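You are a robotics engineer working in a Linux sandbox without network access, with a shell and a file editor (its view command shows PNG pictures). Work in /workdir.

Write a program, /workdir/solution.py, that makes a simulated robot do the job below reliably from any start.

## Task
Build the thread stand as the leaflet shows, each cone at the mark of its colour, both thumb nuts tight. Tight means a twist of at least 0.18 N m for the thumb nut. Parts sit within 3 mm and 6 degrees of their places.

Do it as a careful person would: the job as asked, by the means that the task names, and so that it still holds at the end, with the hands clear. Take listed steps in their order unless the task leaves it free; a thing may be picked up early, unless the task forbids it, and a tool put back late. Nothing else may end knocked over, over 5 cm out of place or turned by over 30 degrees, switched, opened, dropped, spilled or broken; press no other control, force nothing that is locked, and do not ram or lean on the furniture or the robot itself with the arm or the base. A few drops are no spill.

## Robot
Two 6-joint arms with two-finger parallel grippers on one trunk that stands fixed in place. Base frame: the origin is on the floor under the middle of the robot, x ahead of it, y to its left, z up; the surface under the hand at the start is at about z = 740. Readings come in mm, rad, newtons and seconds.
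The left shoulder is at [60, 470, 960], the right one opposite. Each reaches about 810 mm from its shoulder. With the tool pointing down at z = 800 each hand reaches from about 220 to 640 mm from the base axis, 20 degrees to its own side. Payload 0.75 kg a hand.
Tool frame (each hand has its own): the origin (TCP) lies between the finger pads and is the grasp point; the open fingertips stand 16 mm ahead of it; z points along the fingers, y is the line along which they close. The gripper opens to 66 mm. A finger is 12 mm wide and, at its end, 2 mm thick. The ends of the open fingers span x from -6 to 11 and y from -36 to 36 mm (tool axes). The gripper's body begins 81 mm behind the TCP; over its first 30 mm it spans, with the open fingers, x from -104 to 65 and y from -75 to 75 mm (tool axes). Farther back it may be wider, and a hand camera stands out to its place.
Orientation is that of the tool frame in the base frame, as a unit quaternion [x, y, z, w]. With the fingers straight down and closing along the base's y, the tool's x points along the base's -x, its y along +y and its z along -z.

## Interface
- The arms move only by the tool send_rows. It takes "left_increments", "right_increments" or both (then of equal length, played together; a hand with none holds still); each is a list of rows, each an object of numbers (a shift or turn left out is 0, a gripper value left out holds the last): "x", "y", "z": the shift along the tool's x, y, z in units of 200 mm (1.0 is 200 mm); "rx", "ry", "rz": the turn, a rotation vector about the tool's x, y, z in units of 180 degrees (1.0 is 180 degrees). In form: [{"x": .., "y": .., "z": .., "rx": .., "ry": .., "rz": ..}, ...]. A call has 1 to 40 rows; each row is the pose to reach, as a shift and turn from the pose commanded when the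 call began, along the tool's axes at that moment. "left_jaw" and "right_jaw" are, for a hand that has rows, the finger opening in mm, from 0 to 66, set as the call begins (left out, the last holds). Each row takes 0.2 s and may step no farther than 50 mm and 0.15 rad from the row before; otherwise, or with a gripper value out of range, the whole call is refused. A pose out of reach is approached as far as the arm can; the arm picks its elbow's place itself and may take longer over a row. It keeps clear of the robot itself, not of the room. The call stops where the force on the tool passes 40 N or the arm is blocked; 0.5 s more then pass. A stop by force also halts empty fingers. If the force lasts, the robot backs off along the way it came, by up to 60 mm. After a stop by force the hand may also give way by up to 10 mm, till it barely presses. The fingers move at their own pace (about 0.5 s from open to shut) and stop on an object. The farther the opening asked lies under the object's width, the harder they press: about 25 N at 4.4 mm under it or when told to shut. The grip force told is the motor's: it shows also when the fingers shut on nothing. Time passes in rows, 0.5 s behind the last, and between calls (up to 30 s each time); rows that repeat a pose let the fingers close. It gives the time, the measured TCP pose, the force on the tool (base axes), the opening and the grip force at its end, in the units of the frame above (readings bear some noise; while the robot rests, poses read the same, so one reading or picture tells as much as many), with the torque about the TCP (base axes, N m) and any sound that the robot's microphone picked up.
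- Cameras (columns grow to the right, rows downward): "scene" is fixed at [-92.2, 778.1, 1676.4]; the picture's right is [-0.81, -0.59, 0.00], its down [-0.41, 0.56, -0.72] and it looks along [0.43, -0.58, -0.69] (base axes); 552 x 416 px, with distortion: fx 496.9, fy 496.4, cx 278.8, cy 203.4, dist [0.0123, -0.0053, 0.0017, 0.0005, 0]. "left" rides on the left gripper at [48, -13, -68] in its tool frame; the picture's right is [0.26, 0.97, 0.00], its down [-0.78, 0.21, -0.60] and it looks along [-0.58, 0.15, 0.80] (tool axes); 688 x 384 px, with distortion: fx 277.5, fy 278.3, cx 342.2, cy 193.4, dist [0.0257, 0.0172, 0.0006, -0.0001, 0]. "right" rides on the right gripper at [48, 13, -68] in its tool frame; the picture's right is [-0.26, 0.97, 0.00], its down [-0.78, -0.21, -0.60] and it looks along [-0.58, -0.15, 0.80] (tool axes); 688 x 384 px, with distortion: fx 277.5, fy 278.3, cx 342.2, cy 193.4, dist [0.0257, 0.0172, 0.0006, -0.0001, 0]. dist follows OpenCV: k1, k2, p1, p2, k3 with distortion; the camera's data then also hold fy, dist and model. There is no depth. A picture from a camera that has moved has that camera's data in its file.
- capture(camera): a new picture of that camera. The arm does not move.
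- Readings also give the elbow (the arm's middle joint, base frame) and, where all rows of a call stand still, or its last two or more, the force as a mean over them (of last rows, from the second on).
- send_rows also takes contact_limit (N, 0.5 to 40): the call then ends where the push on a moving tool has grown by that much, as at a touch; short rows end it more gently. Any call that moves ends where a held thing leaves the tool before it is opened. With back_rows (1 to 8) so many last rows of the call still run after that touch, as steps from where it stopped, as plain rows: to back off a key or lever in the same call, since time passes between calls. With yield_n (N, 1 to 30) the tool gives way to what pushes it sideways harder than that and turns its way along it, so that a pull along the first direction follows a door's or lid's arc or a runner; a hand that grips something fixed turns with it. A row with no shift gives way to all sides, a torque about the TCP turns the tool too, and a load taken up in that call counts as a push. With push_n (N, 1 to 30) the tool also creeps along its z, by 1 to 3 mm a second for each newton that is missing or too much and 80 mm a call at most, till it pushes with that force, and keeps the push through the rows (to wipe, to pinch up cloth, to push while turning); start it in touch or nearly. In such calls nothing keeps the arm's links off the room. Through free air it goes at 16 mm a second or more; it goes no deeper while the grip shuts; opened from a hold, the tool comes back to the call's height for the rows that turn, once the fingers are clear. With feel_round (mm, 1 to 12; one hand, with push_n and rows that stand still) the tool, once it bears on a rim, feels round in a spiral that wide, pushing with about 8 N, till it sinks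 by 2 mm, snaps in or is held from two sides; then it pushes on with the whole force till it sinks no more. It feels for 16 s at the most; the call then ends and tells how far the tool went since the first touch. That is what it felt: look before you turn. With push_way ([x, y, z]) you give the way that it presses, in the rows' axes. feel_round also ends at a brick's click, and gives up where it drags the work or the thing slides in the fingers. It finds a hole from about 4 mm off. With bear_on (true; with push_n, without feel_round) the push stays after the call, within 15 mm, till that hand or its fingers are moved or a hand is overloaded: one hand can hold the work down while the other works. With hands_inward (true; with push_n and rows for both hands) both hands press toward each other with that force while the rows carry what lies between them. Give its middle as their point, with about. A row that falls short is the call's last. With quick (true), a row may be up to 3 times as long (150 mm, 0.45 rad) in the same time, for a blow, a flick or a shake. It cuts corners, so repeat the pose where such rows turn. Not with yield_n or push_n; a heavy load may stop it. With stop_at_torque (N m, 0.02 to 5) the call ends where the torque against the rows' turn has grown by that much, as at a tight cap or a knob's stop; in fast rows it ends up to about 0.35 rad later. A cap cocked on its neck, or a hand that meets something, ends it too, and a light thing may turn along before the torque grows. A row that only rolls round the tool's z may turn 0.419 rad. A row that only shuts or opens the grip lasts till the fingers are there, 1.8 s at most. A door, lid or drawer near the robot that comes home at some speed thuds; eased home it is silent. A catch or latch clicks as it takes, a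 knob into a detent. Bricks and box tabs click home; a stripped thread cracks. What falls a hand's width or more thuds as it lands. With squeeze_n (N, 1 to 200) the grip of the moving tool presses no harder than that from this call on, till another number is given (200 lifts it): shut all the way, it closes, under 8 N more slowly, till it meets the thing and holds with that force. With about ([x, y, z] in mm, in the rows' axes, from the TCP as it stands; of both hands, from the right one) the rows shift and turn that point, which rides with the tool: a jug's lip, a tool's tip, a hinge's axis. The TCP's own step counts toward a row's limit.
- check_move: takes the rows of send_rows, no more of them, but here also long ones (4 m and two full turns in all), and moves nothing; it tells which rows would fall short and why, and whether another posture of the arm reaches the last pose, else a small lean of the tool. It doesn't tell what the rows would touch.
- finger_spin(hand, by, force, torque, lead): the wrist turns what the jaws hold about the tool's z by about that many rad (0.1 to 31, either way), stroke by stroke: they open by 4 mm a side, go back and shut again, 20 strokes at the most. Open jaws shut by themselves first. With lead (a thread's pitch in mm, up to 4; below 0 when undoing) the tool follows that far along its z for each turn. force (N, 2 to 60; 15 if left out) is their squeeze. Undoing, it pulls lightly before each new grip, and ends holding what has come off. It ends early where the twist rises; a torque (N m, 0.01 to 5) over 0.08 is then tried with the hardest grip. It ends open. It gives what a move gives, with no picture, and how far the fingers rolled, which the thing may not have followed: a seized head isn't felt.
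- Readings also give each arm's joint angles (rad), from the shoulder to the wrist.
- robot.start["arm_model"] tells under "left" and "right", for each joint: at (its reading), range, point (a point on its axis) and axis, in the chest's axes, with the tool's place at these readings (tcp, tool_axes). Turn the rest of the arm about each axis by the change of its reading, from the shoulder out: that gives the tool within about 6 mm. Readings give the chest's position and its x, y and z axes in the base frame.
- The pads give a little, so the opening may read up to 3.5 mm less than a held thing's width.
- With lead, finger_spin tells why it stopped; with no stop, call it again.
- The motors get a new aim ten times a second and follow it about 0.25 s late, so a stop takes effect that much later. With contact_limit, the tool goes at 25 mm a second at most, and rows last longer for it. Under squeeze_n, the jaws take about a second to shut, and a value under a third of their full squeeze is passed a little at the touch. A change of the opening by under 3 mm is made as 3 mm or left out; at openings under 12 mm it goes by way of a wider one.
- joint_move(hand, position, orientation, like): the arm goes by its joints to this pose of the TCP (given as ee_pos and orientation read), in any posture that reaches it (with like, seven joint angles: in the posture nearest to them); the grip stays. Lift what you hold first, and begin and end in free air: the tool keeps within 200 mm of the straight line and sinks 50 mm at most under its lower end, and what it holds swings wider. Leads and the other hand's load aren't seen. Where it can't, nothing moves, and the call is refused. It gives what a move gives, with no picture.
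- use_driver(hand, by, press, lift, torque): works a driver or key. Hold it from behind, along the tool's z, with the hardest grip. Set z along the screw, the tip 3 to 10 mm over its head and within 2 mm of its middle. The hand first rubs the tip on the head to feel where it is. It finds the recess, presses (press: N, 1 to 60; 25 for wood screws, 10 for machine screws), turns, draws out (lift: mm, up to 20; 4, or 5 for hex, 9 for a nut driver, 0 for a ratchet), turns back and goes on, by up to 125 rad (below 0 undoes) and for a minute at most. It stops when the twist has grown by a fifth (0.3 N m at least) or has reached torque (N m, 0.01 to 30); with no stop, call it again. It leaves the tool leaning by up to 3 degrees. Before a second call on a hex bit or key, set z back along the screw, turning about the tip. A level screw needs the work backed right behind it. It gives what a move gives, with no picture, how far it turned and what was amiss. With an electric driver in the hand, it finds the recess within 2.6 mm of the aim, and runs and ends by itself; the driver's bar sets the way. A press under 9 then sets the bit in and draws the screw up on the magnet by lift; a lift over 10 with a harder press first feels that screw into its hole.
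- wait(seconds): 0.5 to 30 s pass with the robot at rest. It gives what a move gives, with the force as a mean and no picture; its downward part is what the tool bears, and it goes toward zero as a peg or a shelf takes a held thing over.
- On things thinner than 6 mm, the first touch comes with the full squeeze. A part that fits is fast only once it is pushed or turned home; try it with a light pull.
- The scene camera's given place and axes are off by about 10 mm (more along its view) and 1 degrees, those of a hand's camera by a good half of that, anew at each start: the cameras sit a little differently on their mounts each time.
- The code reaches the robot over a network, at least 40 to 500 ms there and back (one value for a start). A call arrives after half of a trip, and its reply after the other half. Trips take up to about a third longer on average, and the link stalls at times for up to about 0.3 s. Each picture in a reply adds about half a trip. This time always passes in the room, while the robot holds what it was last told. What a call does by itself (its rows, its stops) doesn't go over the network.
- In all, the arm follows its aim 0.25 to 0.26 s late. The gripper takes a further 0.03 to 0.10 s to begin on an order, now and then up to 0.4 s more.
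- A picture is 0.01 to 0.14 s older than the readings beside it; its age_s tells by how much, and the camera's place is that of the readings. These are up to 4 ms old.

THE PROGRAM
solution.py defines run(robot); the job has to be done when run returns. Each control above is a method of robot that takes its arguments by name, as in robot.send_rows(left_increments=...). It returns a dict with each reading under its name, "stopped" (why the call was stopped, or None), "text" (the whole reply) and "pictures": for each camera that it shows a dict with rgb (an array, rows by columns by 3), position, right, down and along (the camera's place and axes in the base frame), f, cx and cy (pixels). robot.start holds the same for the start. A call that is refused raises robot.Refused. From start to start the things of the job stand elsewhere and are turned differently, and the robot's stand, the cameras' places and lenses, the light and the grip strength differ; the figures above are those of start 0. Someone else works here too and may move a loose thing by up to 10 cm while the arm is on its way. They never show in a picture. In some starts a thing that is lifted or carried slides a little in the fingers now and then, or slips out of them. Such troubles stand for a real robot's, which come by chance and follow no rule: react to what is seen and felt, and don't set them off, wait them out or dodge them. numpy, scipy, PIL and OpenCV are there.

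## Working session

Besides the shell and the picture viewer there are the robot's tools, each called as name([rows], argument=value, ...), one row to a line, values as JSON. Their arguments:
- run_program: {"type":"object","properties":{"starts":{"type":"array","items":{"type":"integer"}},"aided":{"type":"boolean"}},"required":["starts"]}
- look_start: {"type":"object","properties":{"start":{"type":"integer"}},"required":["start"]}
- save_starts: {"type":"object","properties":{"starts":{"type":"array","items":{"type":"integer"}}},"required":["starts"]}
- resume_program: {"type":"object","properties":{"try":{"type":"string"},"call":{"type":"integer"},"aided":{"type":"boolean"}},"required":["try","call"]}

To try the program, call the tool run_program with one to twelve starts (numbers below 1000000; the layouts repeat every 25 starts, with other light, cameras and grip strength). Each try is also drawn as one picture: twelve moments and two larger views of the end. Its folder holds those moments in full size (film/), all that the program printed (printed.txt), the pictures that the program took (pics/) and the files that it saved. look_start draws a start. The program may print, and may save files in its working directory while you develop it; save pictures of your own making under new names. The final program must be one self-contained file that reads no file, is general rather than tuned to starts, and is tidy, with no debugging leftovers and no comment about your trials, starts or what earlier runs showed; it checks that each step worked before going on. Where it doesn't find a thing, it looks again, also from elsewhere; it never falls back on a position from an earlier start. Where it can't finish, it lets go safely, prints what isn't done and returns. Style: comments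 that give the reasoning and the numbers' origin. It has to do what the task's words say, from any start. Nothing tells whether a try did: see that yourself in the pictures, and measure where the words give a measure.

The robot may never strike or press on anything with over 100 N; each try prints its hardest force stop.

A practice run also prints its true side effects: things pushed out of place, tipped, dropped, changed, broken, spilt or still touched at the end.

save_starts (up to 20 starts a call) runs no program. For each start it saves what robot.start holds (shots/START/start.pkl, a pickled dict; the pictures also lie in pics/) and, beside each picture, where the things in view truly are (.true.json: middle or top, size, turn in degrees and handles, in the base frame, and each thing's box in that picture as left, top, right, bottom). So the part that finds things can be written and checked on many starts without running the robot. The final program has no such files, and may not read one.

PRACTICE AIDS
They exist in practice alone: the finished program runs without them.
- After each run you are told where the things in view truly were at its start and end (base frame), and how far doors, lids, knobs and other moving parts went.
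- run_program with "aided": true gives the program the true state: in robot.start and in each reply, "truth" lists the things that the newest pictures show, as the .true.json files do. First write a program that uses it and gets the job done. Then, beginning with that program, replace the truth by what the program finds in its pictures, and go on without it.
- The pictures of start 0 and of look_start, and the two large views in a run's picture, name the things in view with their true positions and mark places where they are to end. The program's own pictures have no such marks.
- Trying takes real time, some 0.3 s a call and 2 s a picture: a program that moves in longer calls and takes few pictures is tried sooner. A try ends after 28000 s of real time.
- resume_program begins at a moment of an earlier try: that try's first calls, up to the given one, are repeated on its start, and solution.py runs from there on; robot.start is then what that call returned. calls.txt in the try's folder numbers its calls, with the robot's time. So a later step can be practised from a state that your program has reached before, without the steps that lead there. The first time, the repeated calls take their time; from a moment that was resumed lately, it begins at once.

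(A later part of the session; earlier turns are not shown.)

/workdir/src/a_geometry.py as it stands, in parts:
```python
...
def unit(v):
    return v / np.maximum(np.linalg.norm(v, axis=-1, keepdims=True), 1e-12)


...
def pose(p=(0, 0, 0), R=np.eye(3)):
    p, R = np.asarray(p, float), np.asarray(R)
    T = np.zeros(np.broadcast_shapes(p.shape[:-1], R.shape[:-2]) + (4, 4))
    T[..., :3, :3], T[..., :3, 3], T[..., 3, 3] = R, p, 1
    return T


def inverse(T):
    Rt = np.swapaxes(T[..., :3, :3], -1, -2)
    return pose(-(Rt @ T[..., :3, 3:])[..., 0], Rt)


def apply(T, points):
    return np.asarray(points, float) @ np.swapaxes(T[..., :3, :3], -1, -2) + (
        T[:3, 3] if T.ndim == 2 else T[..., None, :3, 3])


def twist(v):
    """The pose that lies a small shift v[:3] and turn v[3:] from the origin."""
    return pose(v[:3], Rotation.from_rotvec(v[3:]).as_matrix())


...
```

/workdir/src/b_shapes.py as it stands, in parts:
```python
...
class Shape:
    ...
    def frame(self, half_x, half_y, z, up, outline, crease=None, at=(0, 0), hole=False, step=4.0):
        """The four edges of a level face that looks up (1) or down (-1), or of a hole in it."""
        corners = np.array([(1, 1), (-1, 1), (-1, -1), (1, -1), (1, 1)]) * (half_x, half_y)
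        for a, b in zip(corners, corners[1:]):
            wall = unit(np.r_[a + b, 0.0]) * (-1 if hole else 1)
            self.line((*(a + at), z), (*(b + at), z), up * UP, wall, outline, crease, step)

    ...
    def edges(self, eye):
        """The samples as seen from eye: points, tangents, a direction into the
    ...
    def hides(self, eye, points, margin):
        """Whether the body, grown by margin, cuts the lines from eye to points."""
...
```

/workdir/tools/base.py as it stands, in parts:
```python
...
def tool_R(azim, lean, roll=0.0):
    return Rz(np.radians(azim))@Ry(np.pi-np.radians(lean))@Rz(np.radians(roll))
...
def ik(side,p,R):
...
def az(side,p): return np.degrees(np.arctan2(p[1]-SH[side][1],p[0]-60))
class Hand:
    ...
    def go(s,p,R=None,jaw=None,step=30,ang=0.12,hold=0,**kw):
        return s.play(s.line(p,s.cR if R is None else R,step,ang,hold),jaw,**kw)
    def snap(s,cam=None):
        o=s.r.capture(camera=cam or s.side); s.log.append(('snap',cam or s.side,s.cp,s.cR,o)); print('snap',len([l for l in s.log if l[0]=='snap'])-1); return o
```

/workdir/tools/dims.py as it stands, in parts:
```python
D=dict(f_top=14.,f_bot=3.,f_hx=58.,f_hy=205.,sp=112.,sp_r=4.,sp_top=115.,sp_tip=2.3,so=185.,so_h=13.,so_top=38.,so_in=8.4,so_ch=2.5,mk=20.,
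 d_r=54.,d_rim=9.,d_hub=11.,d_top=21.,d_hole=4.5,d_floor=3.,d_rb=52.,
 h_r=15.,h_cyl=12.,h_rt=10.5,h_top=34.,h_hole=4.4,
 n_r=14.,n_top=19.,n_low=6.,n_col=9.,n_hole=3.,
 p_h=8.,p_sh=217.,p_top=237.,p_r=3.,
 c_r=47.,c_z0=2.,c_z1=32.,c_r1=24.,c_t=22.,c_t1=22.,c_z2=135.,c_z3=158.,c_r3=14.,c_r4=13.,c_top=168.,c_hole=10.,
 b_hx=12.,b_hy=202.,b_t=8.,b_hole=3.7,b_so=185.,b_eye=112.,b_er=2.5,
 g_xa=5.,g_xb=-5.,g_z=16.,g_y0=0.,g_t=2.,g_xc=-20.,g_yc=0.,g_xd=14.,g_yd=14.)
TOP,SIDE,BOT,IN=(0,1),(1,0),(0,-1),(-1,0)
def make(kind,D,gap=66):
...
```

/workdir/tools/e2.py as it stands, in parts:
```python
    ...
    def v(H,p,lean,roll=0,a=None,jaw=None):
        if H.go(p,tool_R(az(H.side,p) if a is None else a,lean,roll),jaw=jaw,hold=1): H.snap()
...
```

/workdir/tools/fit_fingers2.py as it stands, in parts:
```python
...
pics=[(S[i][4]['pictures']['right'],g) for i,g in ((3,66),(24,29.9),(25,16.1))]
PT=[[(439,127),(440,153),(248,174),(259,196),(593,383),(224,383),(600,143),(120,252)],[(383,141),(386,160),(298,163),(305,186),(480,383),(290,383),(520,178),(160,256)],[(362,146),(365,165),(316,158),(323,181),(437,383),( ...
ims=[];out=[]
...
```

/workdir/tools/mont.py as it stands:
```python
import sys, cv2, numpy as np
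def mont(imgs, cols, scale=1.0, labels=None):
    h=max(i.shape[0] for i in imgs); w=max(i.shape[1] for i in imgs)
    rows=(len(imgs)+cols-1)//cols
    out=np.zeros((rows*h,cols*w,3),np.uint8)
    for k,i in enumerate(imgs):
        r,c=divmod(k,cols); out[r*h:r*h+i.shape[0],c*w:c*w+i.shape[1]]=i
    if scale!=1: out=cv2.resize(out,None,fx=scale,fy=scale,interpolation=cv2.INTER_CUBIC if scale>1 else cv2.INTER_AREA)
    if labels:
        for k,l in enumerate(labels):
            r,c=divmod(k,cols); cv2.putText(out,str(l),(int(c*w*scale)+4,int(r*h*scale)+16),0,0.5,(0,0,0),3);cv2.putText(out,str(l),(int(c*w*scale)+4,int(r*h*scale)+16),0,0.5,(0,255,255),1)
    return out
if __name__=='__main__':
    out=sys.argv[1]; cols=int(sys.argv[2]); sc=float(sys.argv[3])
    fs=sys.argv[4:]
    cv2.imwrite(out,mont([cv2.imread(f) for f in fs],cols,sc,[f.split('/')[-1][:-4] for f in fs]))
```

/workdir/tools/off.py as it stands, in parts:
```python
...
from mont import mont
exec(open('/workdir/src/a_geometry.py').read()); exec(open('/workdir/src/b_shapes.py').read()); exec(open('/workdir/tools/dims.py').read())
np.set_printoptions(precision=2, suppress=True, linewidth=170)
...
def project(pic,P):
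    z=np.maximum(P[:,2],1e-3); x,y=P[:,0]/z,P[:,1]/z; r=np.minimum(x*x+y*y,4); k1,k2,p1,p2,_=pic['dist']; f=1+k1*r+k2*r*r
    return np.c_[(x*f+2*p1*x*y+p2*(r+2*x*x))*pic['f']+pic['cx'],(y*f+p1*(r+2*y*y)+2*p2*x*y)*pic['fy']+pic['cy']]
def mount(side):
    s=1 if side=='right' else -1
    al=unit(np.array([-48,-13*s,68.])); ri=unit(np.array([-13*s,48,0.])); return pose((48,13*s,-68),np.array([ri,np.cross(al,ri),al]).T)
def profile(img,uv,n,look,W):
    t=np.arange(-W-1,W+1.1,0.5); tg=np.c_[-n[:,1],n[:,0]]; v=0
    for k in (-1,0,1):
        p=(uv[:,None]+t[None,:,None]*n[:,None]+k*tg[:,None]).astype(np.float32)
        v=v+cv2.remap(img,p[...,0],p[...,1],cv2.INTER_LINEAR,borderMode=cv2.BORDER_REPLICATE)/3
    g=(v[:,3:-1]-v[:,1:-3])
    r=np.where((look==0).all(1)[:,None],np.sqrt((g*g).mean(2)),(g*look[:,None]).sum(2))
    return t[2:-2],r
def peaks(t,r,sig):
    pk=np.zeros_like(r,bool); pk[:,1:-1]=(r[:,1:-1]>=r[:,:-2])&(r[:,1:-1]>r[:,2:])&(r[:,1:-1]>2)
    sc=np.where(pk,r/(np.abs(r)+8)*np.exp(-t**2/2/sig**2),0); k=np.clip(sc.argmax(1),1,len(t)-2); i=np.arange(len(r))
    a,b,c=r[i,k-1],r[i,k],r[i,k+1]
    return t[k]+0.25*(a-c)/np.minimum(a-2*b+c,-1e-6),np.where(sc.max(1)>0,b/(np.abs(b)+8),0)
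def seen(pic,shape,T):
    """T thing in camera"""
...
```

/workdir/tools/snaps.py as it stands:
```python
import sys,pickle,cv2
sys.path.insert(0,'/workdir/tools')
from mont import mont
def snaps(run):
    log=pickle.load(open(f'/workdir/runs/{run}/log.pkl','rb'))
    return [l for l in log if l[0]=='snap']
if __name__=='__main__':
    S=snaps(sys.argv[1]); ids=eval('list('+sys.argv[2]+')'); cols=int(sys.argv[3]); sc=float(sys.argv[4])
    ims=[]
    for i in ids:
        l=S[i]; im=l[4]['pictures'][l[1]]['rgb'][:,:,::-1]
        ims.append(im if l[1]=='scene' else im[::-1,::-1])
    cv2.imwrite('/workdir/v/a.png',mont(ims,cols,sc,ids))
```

View /workdir/v/a.png

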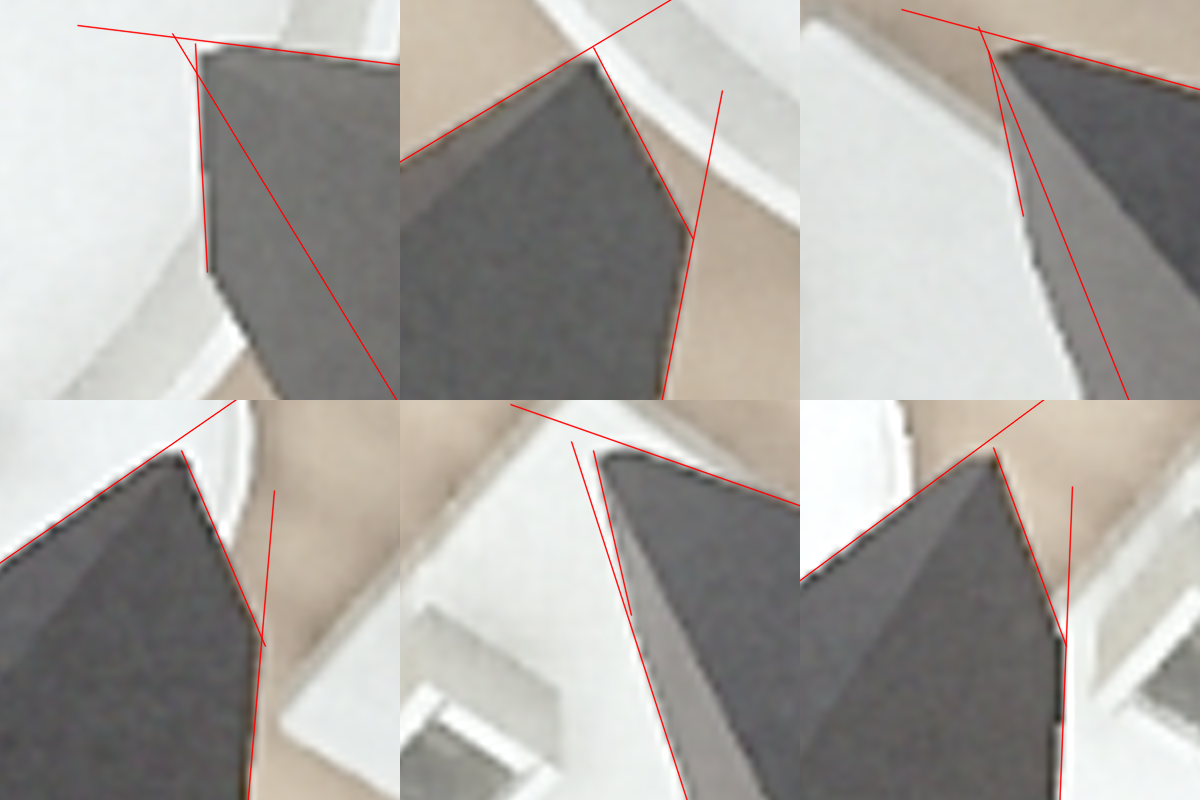

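```bash
cd /workdir; sed -i 's/(593,383),(224,383),(600,143)/(571,383),(224,383),(600,143)/; s/(480,383),(290,383),(520,178)/(476,383),(290,383),(520,178)/' tools/fit_fingers2.py; python3 tools/fit_fingers2.py | head -9 | cut -c1-100
cat > tools/fit_fingers3.py <<'EOF'
exec(open('/workdir/tools/off.py').read())
from scipy.optimize import least_squares
from snaps import snaps
S=snaps('004_start0')
pics=[(S[i][4]['pictures']['right'],g) for i,g in ((3,66),(24,29.9),(25,16.1))]
Ls=pickle.load(open('/workdir/v/fl.pkl','rb'))
SC=np.array([1,1,1,.01,.01,.01]); PR=np.array([3,3,3,.6,.6,.6])
keys=[k for k in D if k[:2]=='g_' and k not in('g_z',)]
def PD(v): d=dict(D); d.update(zip(keys,v)); return d
def lines(d,g,w):
    return np.array([(d['g_xa'],w*(g/2+d['g_y0']),16),(d['g_xb'],w*(g/2+d['g_y0']),16),(d['g_xb'],w*(g/2+d['g_y0']),16),(d['g_xc'],w*(g/2+d['g_yc']),-40),(d['g_xa'],w*(g/2+d['g_y0']+d['g_t']),16),(d['g_xd'],w*(g/2+d['g_yd']),-16)])
def undist(pic,uv): return cv2.undistortPoints(np.array(uv,float)[:,None],np.array([[pic['f'],0,pic['cx']],[0,pic['fy'],pic['cy']],[0,0,1]]),pic['dist'])[:,0]
def res0(m,d):
    T=inverse(mount('right')@twist(m*SC)); r=[]
    for (pic,g),L in zip(pics,Ls):
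        for k,w in enumerate((1,-1)):
            c=apply(T,lines(d,g,w))
            for j in range(3):
                n=np.cross(c[2*j],c[2*j+1]); n/=np.hypot(*n[:2]); a,b=L[3*k+j]
                r+=list(np.c_[undist(pic,[a+.15*(b-a),a+.85*(b-a)]),[1,1]]@n*277)
    return np.array(r)
s=least_squares(lambda v:np.r_[res0(v[:6],PD(v[6:]))/.2,v[:6]/PR,(v[6:]-[D[k] for k in keys])/np.array([.5 if k in('g_t',) else 5 for k in keys])],np.r_[np.zeros(6),[D[k] for k in keys]],loss='soft_l1')
print(s.x[:6],dict(zip(keys,s.x[6:].round(2).tolist())),s.fun[:36]*.2)
d=PD(s.x[6:]); m0=s.x[:6]
data=[]
for st in range(20):
    o=pickle.load(open(f'/workdir/shots/{st}/start.pkl','rb'))
    for side in('left','right'): data.append((o['pictures'][side],o[side+'_finger_gap'],side))
ms=[];As=[];ims=[]
rng=np.random.default_rng(0)
for pic,g,side in data:
    img=cv2.GaussianBlur(pic['rgb'].astype(np.float32),(0,0),.7); m=np.zeros(6); sh=make('fingers',d,g); P_=np.vstack([p[0] for p in sh.parts])
    def uvs(m): return project(pic,apply(inverse(mount(side)@twist(m*SC)),P_))
    # coarse: dark inside, lighter outside
    Pc,uv,n,look,grp,ok=seen(pic,sh,inverse(mount(side)))
    J=np.array([uvs(e*.01)-uv for e in np.eye(6)])*100; lg=np.log(cv2.GaussianBlur(img.mean(2),(0,0),1.5)+10)
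    mu=np.zeros(6); C=np.diag(PR**2*1.5)
    for off in(10,7,5,3,2):
        H=rng.multivariate_normal(mu,C,1500); U=uv+np.einsum('hk,knj->hnj',H,J)
        f=lambda U:cv2.remap(lg,U[...,0].astype(np.float32),U[...,1].astype(np.float32),1,borderMode=1)
        sc=np.clip(f(U-off*n)-f(U+off*n),-.6,.6).mean(1)-0.002*((H/PR)**2).sum(1); E=H[np.argsort(-sc)[:40]]; mu=E.mean(0); C=np.cov(E.T)*1.5
    m=mu
    for W in(5,3,2):
        Pc,uv,n,look,grp,ok=seen(pic,sh,inverse(mount(side)@twist(m*SC))); t,r=profile(img,uv,n,np.nan_to_num(look),W); o,w=peaks(t,r,W); A=(uv+o[:,None]*n,n,w*ok)
        m=least_squares(lambda x:np.r_[((uvs(x)-A[0])*n).sum(1)*A[2]/2,x/PR/4],m,loss='cauchy',f_scale=W/5).x
    ms.append(m); As.append((A,grp)); im=pic['rgb'][:,:,::-1].copy()
    for p in uvs(m)[ok]: cv2.circle(im,tuple((p*16).astype(int)),14,(0,0,255),-1,cv2.LINE_AA,4)
    ims.append(im[60:,120:570])
ms=np.array(ms); print(ms[::2].mean(0),ms[1::2].mean(0),ms.std(0))
# joint refinement
def rk(k,m,d):
    pic,g,side=data[k]; T=inverse(mount(side)@twist(m*SC)); (tg,n,w),grp=As[k]; U=np.c_[undist(pic,tg),np.ones(len(tg))]; r=np.zeros(len(tg))
    for a,ww in enumerate((1,-1)):
        c=apply(T,lines(d,g,ww))
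        for j in range(3):
            nn=np.cross(c[2*j],c[2*j+1]); nn/=np.hypot(*nn[:2]); i=grp==3*a+j; r[i]=U[i]@nn*277/np.sqrt(i.sum()/2)
    return r*w/.25
def allr(v):
    d=PD(v[:len(keys)]); M=v[len(keys):].reshape(-1,6)
    return np.concatenate([rk(k,M[k],d) for k in range(40)]+[res0(M[1],d)/.2,(M/PR).ravel(),[(d['g_t']-2)/.5]])
s=least_squares(allr,np.r_[[d[k] for k in keys],ms.ravel()],loss='soft_l1',f_scale=.7,max_nfev=12)
print(dict(zip(keys,s.x[:len(keys)].round(2).tolist()))); M=s.x[len(keys):].reshape(-1,6); print(M[::2].mean(0),M[1::2].mean(0),M.std(0)); print(M[:6]); d=PD(s.x[:len(keys)])
print(res0(M[1],d)); print([round(float(np.linalg.norm(rk(k,M[k],d))),1) for k in range(40)])
cv2.imwrite('/workdir/v/a.png',mont(ims[:12],4,0.7))
EOF
time python3 tools/fit_fingers3.py
```

```text
66 0 [438.1  127.03] [439.43 153.02] [0.2 0.1 0.  0.  0.1 0.2 0.2 0.3 0.1 0.1]
66 0 [438.77 153.7 ] [568.92 384.18] [0.4 0.2 0.  0.1 0.2 0.3 0.6 0.  0.1 0.5]
66 0 [439.28 124.17] [599.92 143.76] [0.  0.3 0.  0.1 0.  0.1 0.4 0.  0.3 0.1]
66 1 [247.83 174.09] [259.2 195.9] [0.1 0.3 0.2 0.1 0.1 0.1 0.1 0.  0.  0. ]
66 1 [259.19 196.04] [222.8  382.78] [0.3 0.1 0.2 0.3 0.1 0.1 0.1 0.  0.2 0.1]
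66 1 [246.65 171.79] [118.09 248.86] [0.1 0.  0.  0.1 0.  0.  0.1 0.  0.  0. ]
29.9 0 [381.46 141.25] [385.49 160.08] [709026.6      0.1      1.4      0.5      0.1      0.       0
29.9 0 [388.92 158.82] [478.58 381.96] [0.5 0.2 0.  0.  0.  0.1 0.  0.1 0.  0.1]
29.9 0 [383.84 137.91] [520.91 174.64] [0.  0.1 0.  0.1 0.1 0.3 0.  0.1 0.1 0. ]
[-1.16 -0.4   0.59  0.24  0.99  0.31] {'g_xa': 6.72, 'g_xb': -3.19, 'g_y0': -0.1, 'g_t': 1.95, 'g_xc': -23.7, 'g_yc': 5.57, 'g_xd': 12.9, 'g_yd': 16.1} [-0.1   0.14  0.36  0.33 -0.13 -0.07 -0.29  0.15  0.04  0.01  0.05  0.12  0.05 -0.15 -5.51 -8.04 -0.15 -0.19  0.26  0.12  0.16  0.29 -0.13 -0.07 -0.11  0.11  0.17  0.12
  0.08  0.05 -0.15 -0.13 -0.13 -0.04 -0.33 -0.32]
[-1.38  2.01  1.2  -0.62  0.05  0.52] [-0.85  2.76  3.82 -0.5  -0.12 -0.56] [3.04 3.45 6.28 0.6  0.63 0.83]
{'g_xa': 10.53, 'g_xb': 0.62, 'g_y0': -0.07, 'g_t': 1.86, 'g_xc': -20.03, 'g_yc': 5.53, 'g_xd': 16.64, 'g_yd': 15.89}
[-0.44 -0.56 -0.99 -0.23  0.1   0.56] [-1.82  0.17  1.63 -0.12 -0.13 -0.6 ] [3.12 3.42 6.3  0.55 0.57 0.86]
[[-4.78  0.14  1.43 -0.01 -0.25  0.6 ]
 [-2.12 -2.93 -1.59  0.65  0.97  0.28]
 [ 6.07 -0.84 -5.23  0.18  0.75  0.61]
 [-3.59  0.05  9.14 -0.69  0.57 -0.86]
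 [-5.17 -4.43 -3.32  0.45 -0.44  0.83]
 [-1.87 -4.12  0.41  0.37 -0.43 -1.01]]
[-0.12  0.14  0.41  0.39 -0.08  0.06 -0.31  0.09 -0.04 -0.01  0.    0.03  0.09 -0.11 -5.47 -8.07 -0.14 -0.2   0.22  0.05  0.1   0.37 -0.17 -0.1  -0.05  0.17  0.2   0.06
  0.06 -0.05 -0.2  -0.2  -0.19  0.08 -0.36 -0.32]
[1.3, 2.1, 1.8, 1.4, 1.8, 1.9, 2.4, 2.3, 1.7, 1.5, 1.9, 1.7, 1.4, 2.3, 2.1, 2.1, 1.9, 5.6, 1.8, 1.7, 1.7, 2.3, 2.0, 2.2, 1.9, 1.9, 1.9, 2.4, 2.0, 1.7, 2.4, 1.9, 1.6, 2.0, 1.6, 2.9, 1.6, 2.2, 2.9, 2.3]
real	0m20.521s
user	0m22.374s
sys	0m0.172s
```

View /workdir/v/a.png

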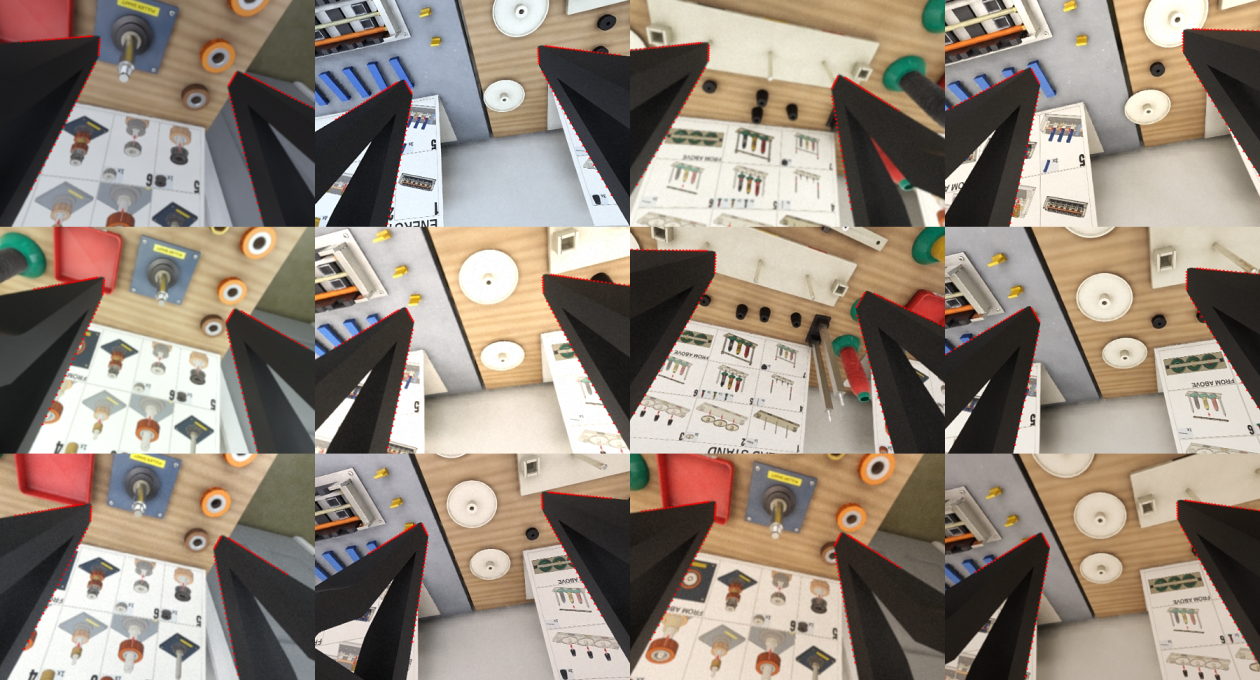

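```bash
cd /workdir; python3 - <<'EOF'
import re
s=open('tools/dims.py').read()
s=s.replace("g_xa=5.,g_xb=-5.,g_z=16.,g_y0=0.,g_t=2.,g_xc=-20.,g_yc=0.,g_xd=14.,g_yd=14.","g_xa=10.6,g_xb=0.7,g_z=16.,g_y0=0.,g_t=1.9,g_xc=-19.9,g_yc=5.55,g_xd=16.7,g_yd=15.9")
open('tools/dims.py','w').write(s)
EOF
cat > src/c_vision.py <<'EOF'
# ----------------------------------------------------------------------------
# Fitting a shape's edges to one picture.
# ----------------------------------------------------------------------------

class Samples:
    """Edge samples in a picture: pixel, unit normal into the face seen, look,
    weight, depth, and the pixel's change for a twist of the part (n x 2 x 6)."""

    def __init__(self, uv, normal, look, group, depth, motion):
        self.uv, self.normal, self.look, self.depth, self.motion = uv, normal, look, depth, motion
        self.across = np.einsum("nij,ni->nj", motion, normal)
        self.group = np.unique(group, return_inverse=True)[1]
        # Samples closer than about 2 px share their noise, and all samples of one
        # edge share its bias (blur, shadow, rounded corners: 0.25 px and 0.2 mm).
        self.count = np.bincount(self.group)[self.group]
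        length = np.array([np.ptp(uv[self.group == g], axis=0).max() for g in range(self.group.max() + 1)])
        self.free = np.minimum(self.count, 1 + length[self.group] / 2)
        self.share = np.sqrt(self.free) / self.count    # an edge counts with the root of its length
        self.share[(look == 0).all(1)] *= 0.6           # an edge of either sign is met by chance more often


class View:
    """One picture with its lens."""

    def __init__(self, picture):
        self.rgb = cv2.GaussianBlur(picture["rgb"].astype(np.float32), (0, 0), 0.7)
        self.height, self.width = self.rgb.shape[:2]
        self.focal = np.array([picture["f"], picture.get("fy", picture["f"])])
        self.centre = np.array([picture["cx"], picture["cy"]])
        self.dist = np.asarray(picture.get("dist", np.zeros(5)), float)
        self.clear = np.ones((self.height, self.width), np.uint8)   # 0 where the own fingers are
        # Contrast is judged against the picture's own brightness.
        self.gain = 170.0 / max(np.percentile(self.rgb[::4, ::4].mean(2), 85), 40.0)

    def pixels(self, points):
        """Camera-frame points to pixels, with OpenCV's distortion model."""
        xy = points[..., :2] / np.maximum(points[..., 2:], 1e-3)
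        x, y = xy[..., 0], xy[..., 1]
        r = np.minimum(x * x + y * y, 4.0)
        k1, k2, p1, p2, k3 = self.dist
        radial = 1 + r * (k1 + r * (k2 + r * k3))
        return self.centre + self.focal * np.stack([x * radial + 2 * p1 * x * y + p2 * (r + 2 * x * x),
                                                    y * radial + p1 * (r + 2 * y * y) + 2 * p2 * x * y], -1)

    def shows(self, uv, border=3):
        u, v = np.round(np.clip(uv, -1, 1e4)).astype(int).T
        inside = (u >= border) & (u < self.width - border) & (v >= border) & (v < self.height - border)
        return (inside & (self.clear[np.where(inside, v, 0), np.where(inside, u, 0)] > 0)).T

    def colours(self, uv):
        flat = np.clip(uv, -1, 1e4).reshape(-1, 2).astype(np.float32)
        rows = -(-len(flat) // 1024)                    # remap takes at most 32767 a side
        grid = np.resize(flat, (rows, 1024, 2))
        out = cv2.remap(self.rgb, grid, None, cv2.INTER_LINEAR, borderMode=cv2.BORDER_REPLICATE)
        return out.reshape(-1, 3)[:len(flat)].reshape(uv.shape[:-1] + (3,))

    def samples(self, shape, T, hidden=None):
        """The edges of a shape at pose T (camera frame) that this picture can show."""
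        eye = inverse(T)[:3, 3]
        points, tangent, into, look, group = shape.edges(eye)
        seen = apply(T, points)
        keep = np.flatnonzero(~np.isnan(look[:, 0]) & (seen[:, 2] > 15) & self.shows(self.pixels(seen)))
        keep = keep[~shape.hides(eye, points[keep], -0.4)]
        if hidden is not None and len(keep):
            keep = keep[~hidden(seen[keep])]
        if len(keep) < 6:
            return None
        points, seen, uv = points[keep], seen[keep], self.pixels(seen[keep])
        shift = np.stack([self.pixels(seen + 0.01 * axis) - uv for axis in T[:3, :3].T], -1) / 0.01
        along = unit(np.einsum("nij,nj->ni", shift, tangent[keep]))
        normal = np.c_[-along[:, 1], along[:, 0]]
        normal *= np.where(np.einsum("nij,nj,ni->n", shift, into[keep], normal) < 0, -1, 1)[:, None]
        motion = np.concatenate([shift, np.cross(points[:, None], shift)], -1)
        return Samples(uv, normal, look[keep], group[keep], seen[:, 2], motion)

    def strength(self, step, look):
        """0 to 1: how well a colour step per pixel agrees with an edge's look.
        The cameras' grain alone gives steps of up to about 1.5."""
        step = step * self.gain
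        size = np.where((look == 0).all(-1), np.sqrt((step * step).mean(-1)), (step * look).sum(-1))
        return np.maximum(size - 1.5, 0) / (np.abs(size) + 5), size

    def profiles(self, s, reach, pitch):
        """Edge strength along each sample's normal, from -reach to reach pixels."""
        t = np.arange(-np.ceil(reach / pitch) - 1, np.ceil(reach / pitch) + 2) * pitch
        line = s.uv[:, None] + t[:, None] * s.normal[:, None]
        side = (s.normal[:, ::-1] * (-1, 1))[:, None]
        colour = sum(self.colours(line + k * side) for k in (-1, 0, 1)) / 3
        strength, size = self.strength((colour[:, 2:] - colour[:, :-2]) / (2 * pitch), s.look[:, None])
        return t[1:-1], strength * self.shows(line[:, 1:-1], 1), size

    def slide(self, s, root, prior):
        """The best twist among those that mainly shift the part in the picture."""
        to_shift = s.motion.mean(0) @ root
        reach = np.minimum(3.5 * np.linalg.norm(to_shift, axis=1), 120)
        pitch = max(1.5, np.sqrt(reach.prod()) / 30)
        grid = np.stack(np.meshgrid(*(np.arange(-(r // pitch), r // pitch + 1) * pitch for r in reach)), -1)
        z = grid.reshape(-1, 2) @ np.linalg.pinv(to_shift, 1e-3).T
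        z = z[(z * z).sum(1) < 3.6 ** 2]
        few = np.unique(np.linspace(0, len(s.uv) - 1, 70).astype(int))
        uv = s.uv[few] + np.einsum("nij,hj->hni", s.motion[few] @ root, z)
        width = max(1.5, pitch)
        step = (self.colours(uv + width * s.normal[few]) - self.colours(uv - width * s.normal[few])) / 4
        strength = np.where(self.shows(uv), self.strength(step, s.look[few])[0], 0.2)
        return z[np.argmax(strength @ s.share[few] * len(s.uv) / len(few) - prior * (z * z).sum(1))]

    def shake(self, s, root, start, spread, prior):
        """Cross-entropy search over all six freedoms, on ever sharper edge profiles."""
        across = s.across @ root
        reach = np.clip(3 * np.sqrt(np.einsum("ni,ij,nj->n", across, spread, across)).max(), 4, 45)
        t, strength, _ = self.profiles(s, reach, 1.0)
        strength = strength.astype(np.float32)
        random, mean = np.random.default_rng(0), np.zeros(6)
        for _ in range(8):
            size = np.sqrt(np.einsum("ni,ij,nj->n", across, spread, across).mean())
            if size < 0.5:
                break
            wide = 2 * int(size / 3) + 1
            soft = cv2.blur(cv2.dilate(strength, np.ones((1, wide), np.uint8)), (wide, 1))
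            z = mean + random.standard_normal((700, 6)) @ matrix_root(spread).T
            index = np.clip(np.round(z @ across.T - t[0]), 0, len(t) - 1).astype(int)
            score = soft[np.arange(len(across)), index] @ s.share - prior * ((start + z) ** 2).sum(1)
            best = z[np.argsort(-score)[:25]]
            mean, spread = best.mean(0), 1.3 * np.cov(best.T) + 0.03 * spread
        return start + mean

    def nearest_edges(self, s, reach):
        """For each sample the offset to the likeliest edge near it, and its strength."""
        t, strength, size = self.profiles(s, reach + 1, 0.5)
        peak = (size[:, 1:-1] >= size[:, :-2]) & (size[:, 1:-1] > size[:, 2:])
        score = np.where(peak, strength[:, 1:-1] * np.exp(-2 * (t[1:-1] / reach) ** 2), 0)
        rows, k = np.arange(len(score)), score.argmax(1) + 1
        before, at, after = size[rows, k - 1], size[rows, k], size[rows, k + 1]
        offset = t[k] + np.clip(0.25 * (before - after) / np.minimum(before - 2 * at + after, -1e-6), -0.5, 0.5)
        return offset, strength[rows, k] * (score.max(1) > 0)

    def fit(self, shape, T, covariance, hidden=None):
        """Fits a shape that is expected at T, with this covariance of its twist."""
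        root, prior = matrix_root(covariance), 0.15
        s = self.samples(shape, T, hidden)
        if s is None:
            return None
        z, spread = np.zeros(6), np.eye(6)
        to_shift = s.motion.mean(0) @ root
        rest = np.eye(6) - np.linalg.pinv(to_shift, 1e-3) @ to_shift
        wobble, unslid = (np.sqrt(((s.across @ root @ m) ** 2).sum(1).mean()) for m in (spread, rest))
        if wobble > 2 and wobble > 2.5 * unslid:
            z = self.slide(s, root, prior)
            spread = rest + (np.eye(6) - rest) * (max(1.0, unslid) / wobble) ** 2
            s = self.samples(shape, T @ twist(root @ z), hidden)
        if s is not None and wobble > 0.8:
            z = self.shake(s, root, z, spread, prior)
        for reach in (3.0, 2.2, 2.0):
            s = self.samples(shape, T @ twist(root @ z), hidden)
            if s is None:
                return None
            offset, strength = self.nearest_edges(s, reach)
            noise = 0.2 * s.count / s.free + s.count * (0.25 ** 2 + (0.2 * self.focal[0] / s.depth) ** 2)
            across, step = s.across @ root, np.zeros(6)
            for _ in range(4):
                miss = offset - across @ step
                weight = np.minimum(2 * strength, 1) / (1 + (2.5 * miss / reach) ** 2) ** 2 / noise
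                step = np.linalg.solve(across.T @ (weight[:, None] * across) + np.eye(6),
                                       across.T @ (weight * offset) - z)
            information = s.across.T @ (weight[:, None] * s.across)
            pull = information @ root @ z + s.across.T @ (weight * offset)
            z = z + step
        found = np.minimum(3 * strength, 1) * np.exp(-(miss / 1.3) ** 2)
        return Fit(T @ twist(root @ z), information, pull, found @ s.share / s.share.sum(),
                   s.share.sum(), np.linalg.norm(z), s, found)


class Fit:
    """pose: in the camera frame.  information, pull: the normal equations of the
    twist from the expected pose.  support: the share of the edges that was found.
    amount: how much edge was in view.  surprise: the twist in standard deviations."""

    def __init__(self, T, information, pull, support, amount, surprise, samples, found):
        self.pose, self.information, self.pull = T, information, pull
        self.support, self.amount, self.surprise = support, amount, surprise
        self.samples, self.found = samples, found


def matrix_root(covariance):
    values, vectors = np.linalg.eigh(covariance)
    return vectors * np.sqrt(np.maximum(values, 1e-14))
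EOF
cat > tools/e3.py <<'EOF'
def run(robot):
    log=[]
    L=Hand(robot,'left',log); R=Hand(robot,'right',log)
    rng=np.random.default_rng(int(L.p[0]*10))
    foot=[t for t in robot.start['truth'] if t['name']=='thread stand foot'][0]['centre']
    def v(H,p,lean,a,snap=True):
        if H.go(p,tool_R(a,lean),hold=1,step=45,ang=.14):
            if snap: H.snap()
            return True
    L.snap('scene')
    for H,O,s in ((L,R,1),(R,L,-1)):
        if s==1: v(O,[300,-330,1080],0,30,False)
        else: v(O,[300,350,1100],0,-20,False)
        v(H,[330,foot[1]+s*120,1050],0,0)
        n=0
        while n<13:
            tgt=np.array([foot[0],foot[1]+(rng.uniform(-100,160) if s==1 else rng.uniform(-230,-60)),760])
            lean=rng.uniform(0,35); a=az(H.side,tgt)+rng.uniform(-60,60)
            z=rng.uniform(905,1040); Rt=tool_R(a,lean); d=Rt@np.array([-np.sin(.3),0,np.cos(.3)]); p=tgt-d*(z-760)/-d[2]
            if p[1]>foot[1]+110 and z<1000 or p[0]>450 or p[0]<230: continue
            qs=[ik(H.side,*x) for x in H.line(p,Rt)]
            if any(q is None or q[4]<.35 or q[1]>1.1 for q in qs): continue
            v(H,p,lean,a); n+=1
            if n%4==0 and z>960:
                v(H,p+[0,0,-25],lean,a); v(H,p,lean,a)
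    L.snap('scene')
    pickle.dump([('start',robot.start)]+log,open('log.pkl','wb'))
EOF
cat tools/base.py tools/e3.py > solution.py
```

```text
(no output)
```

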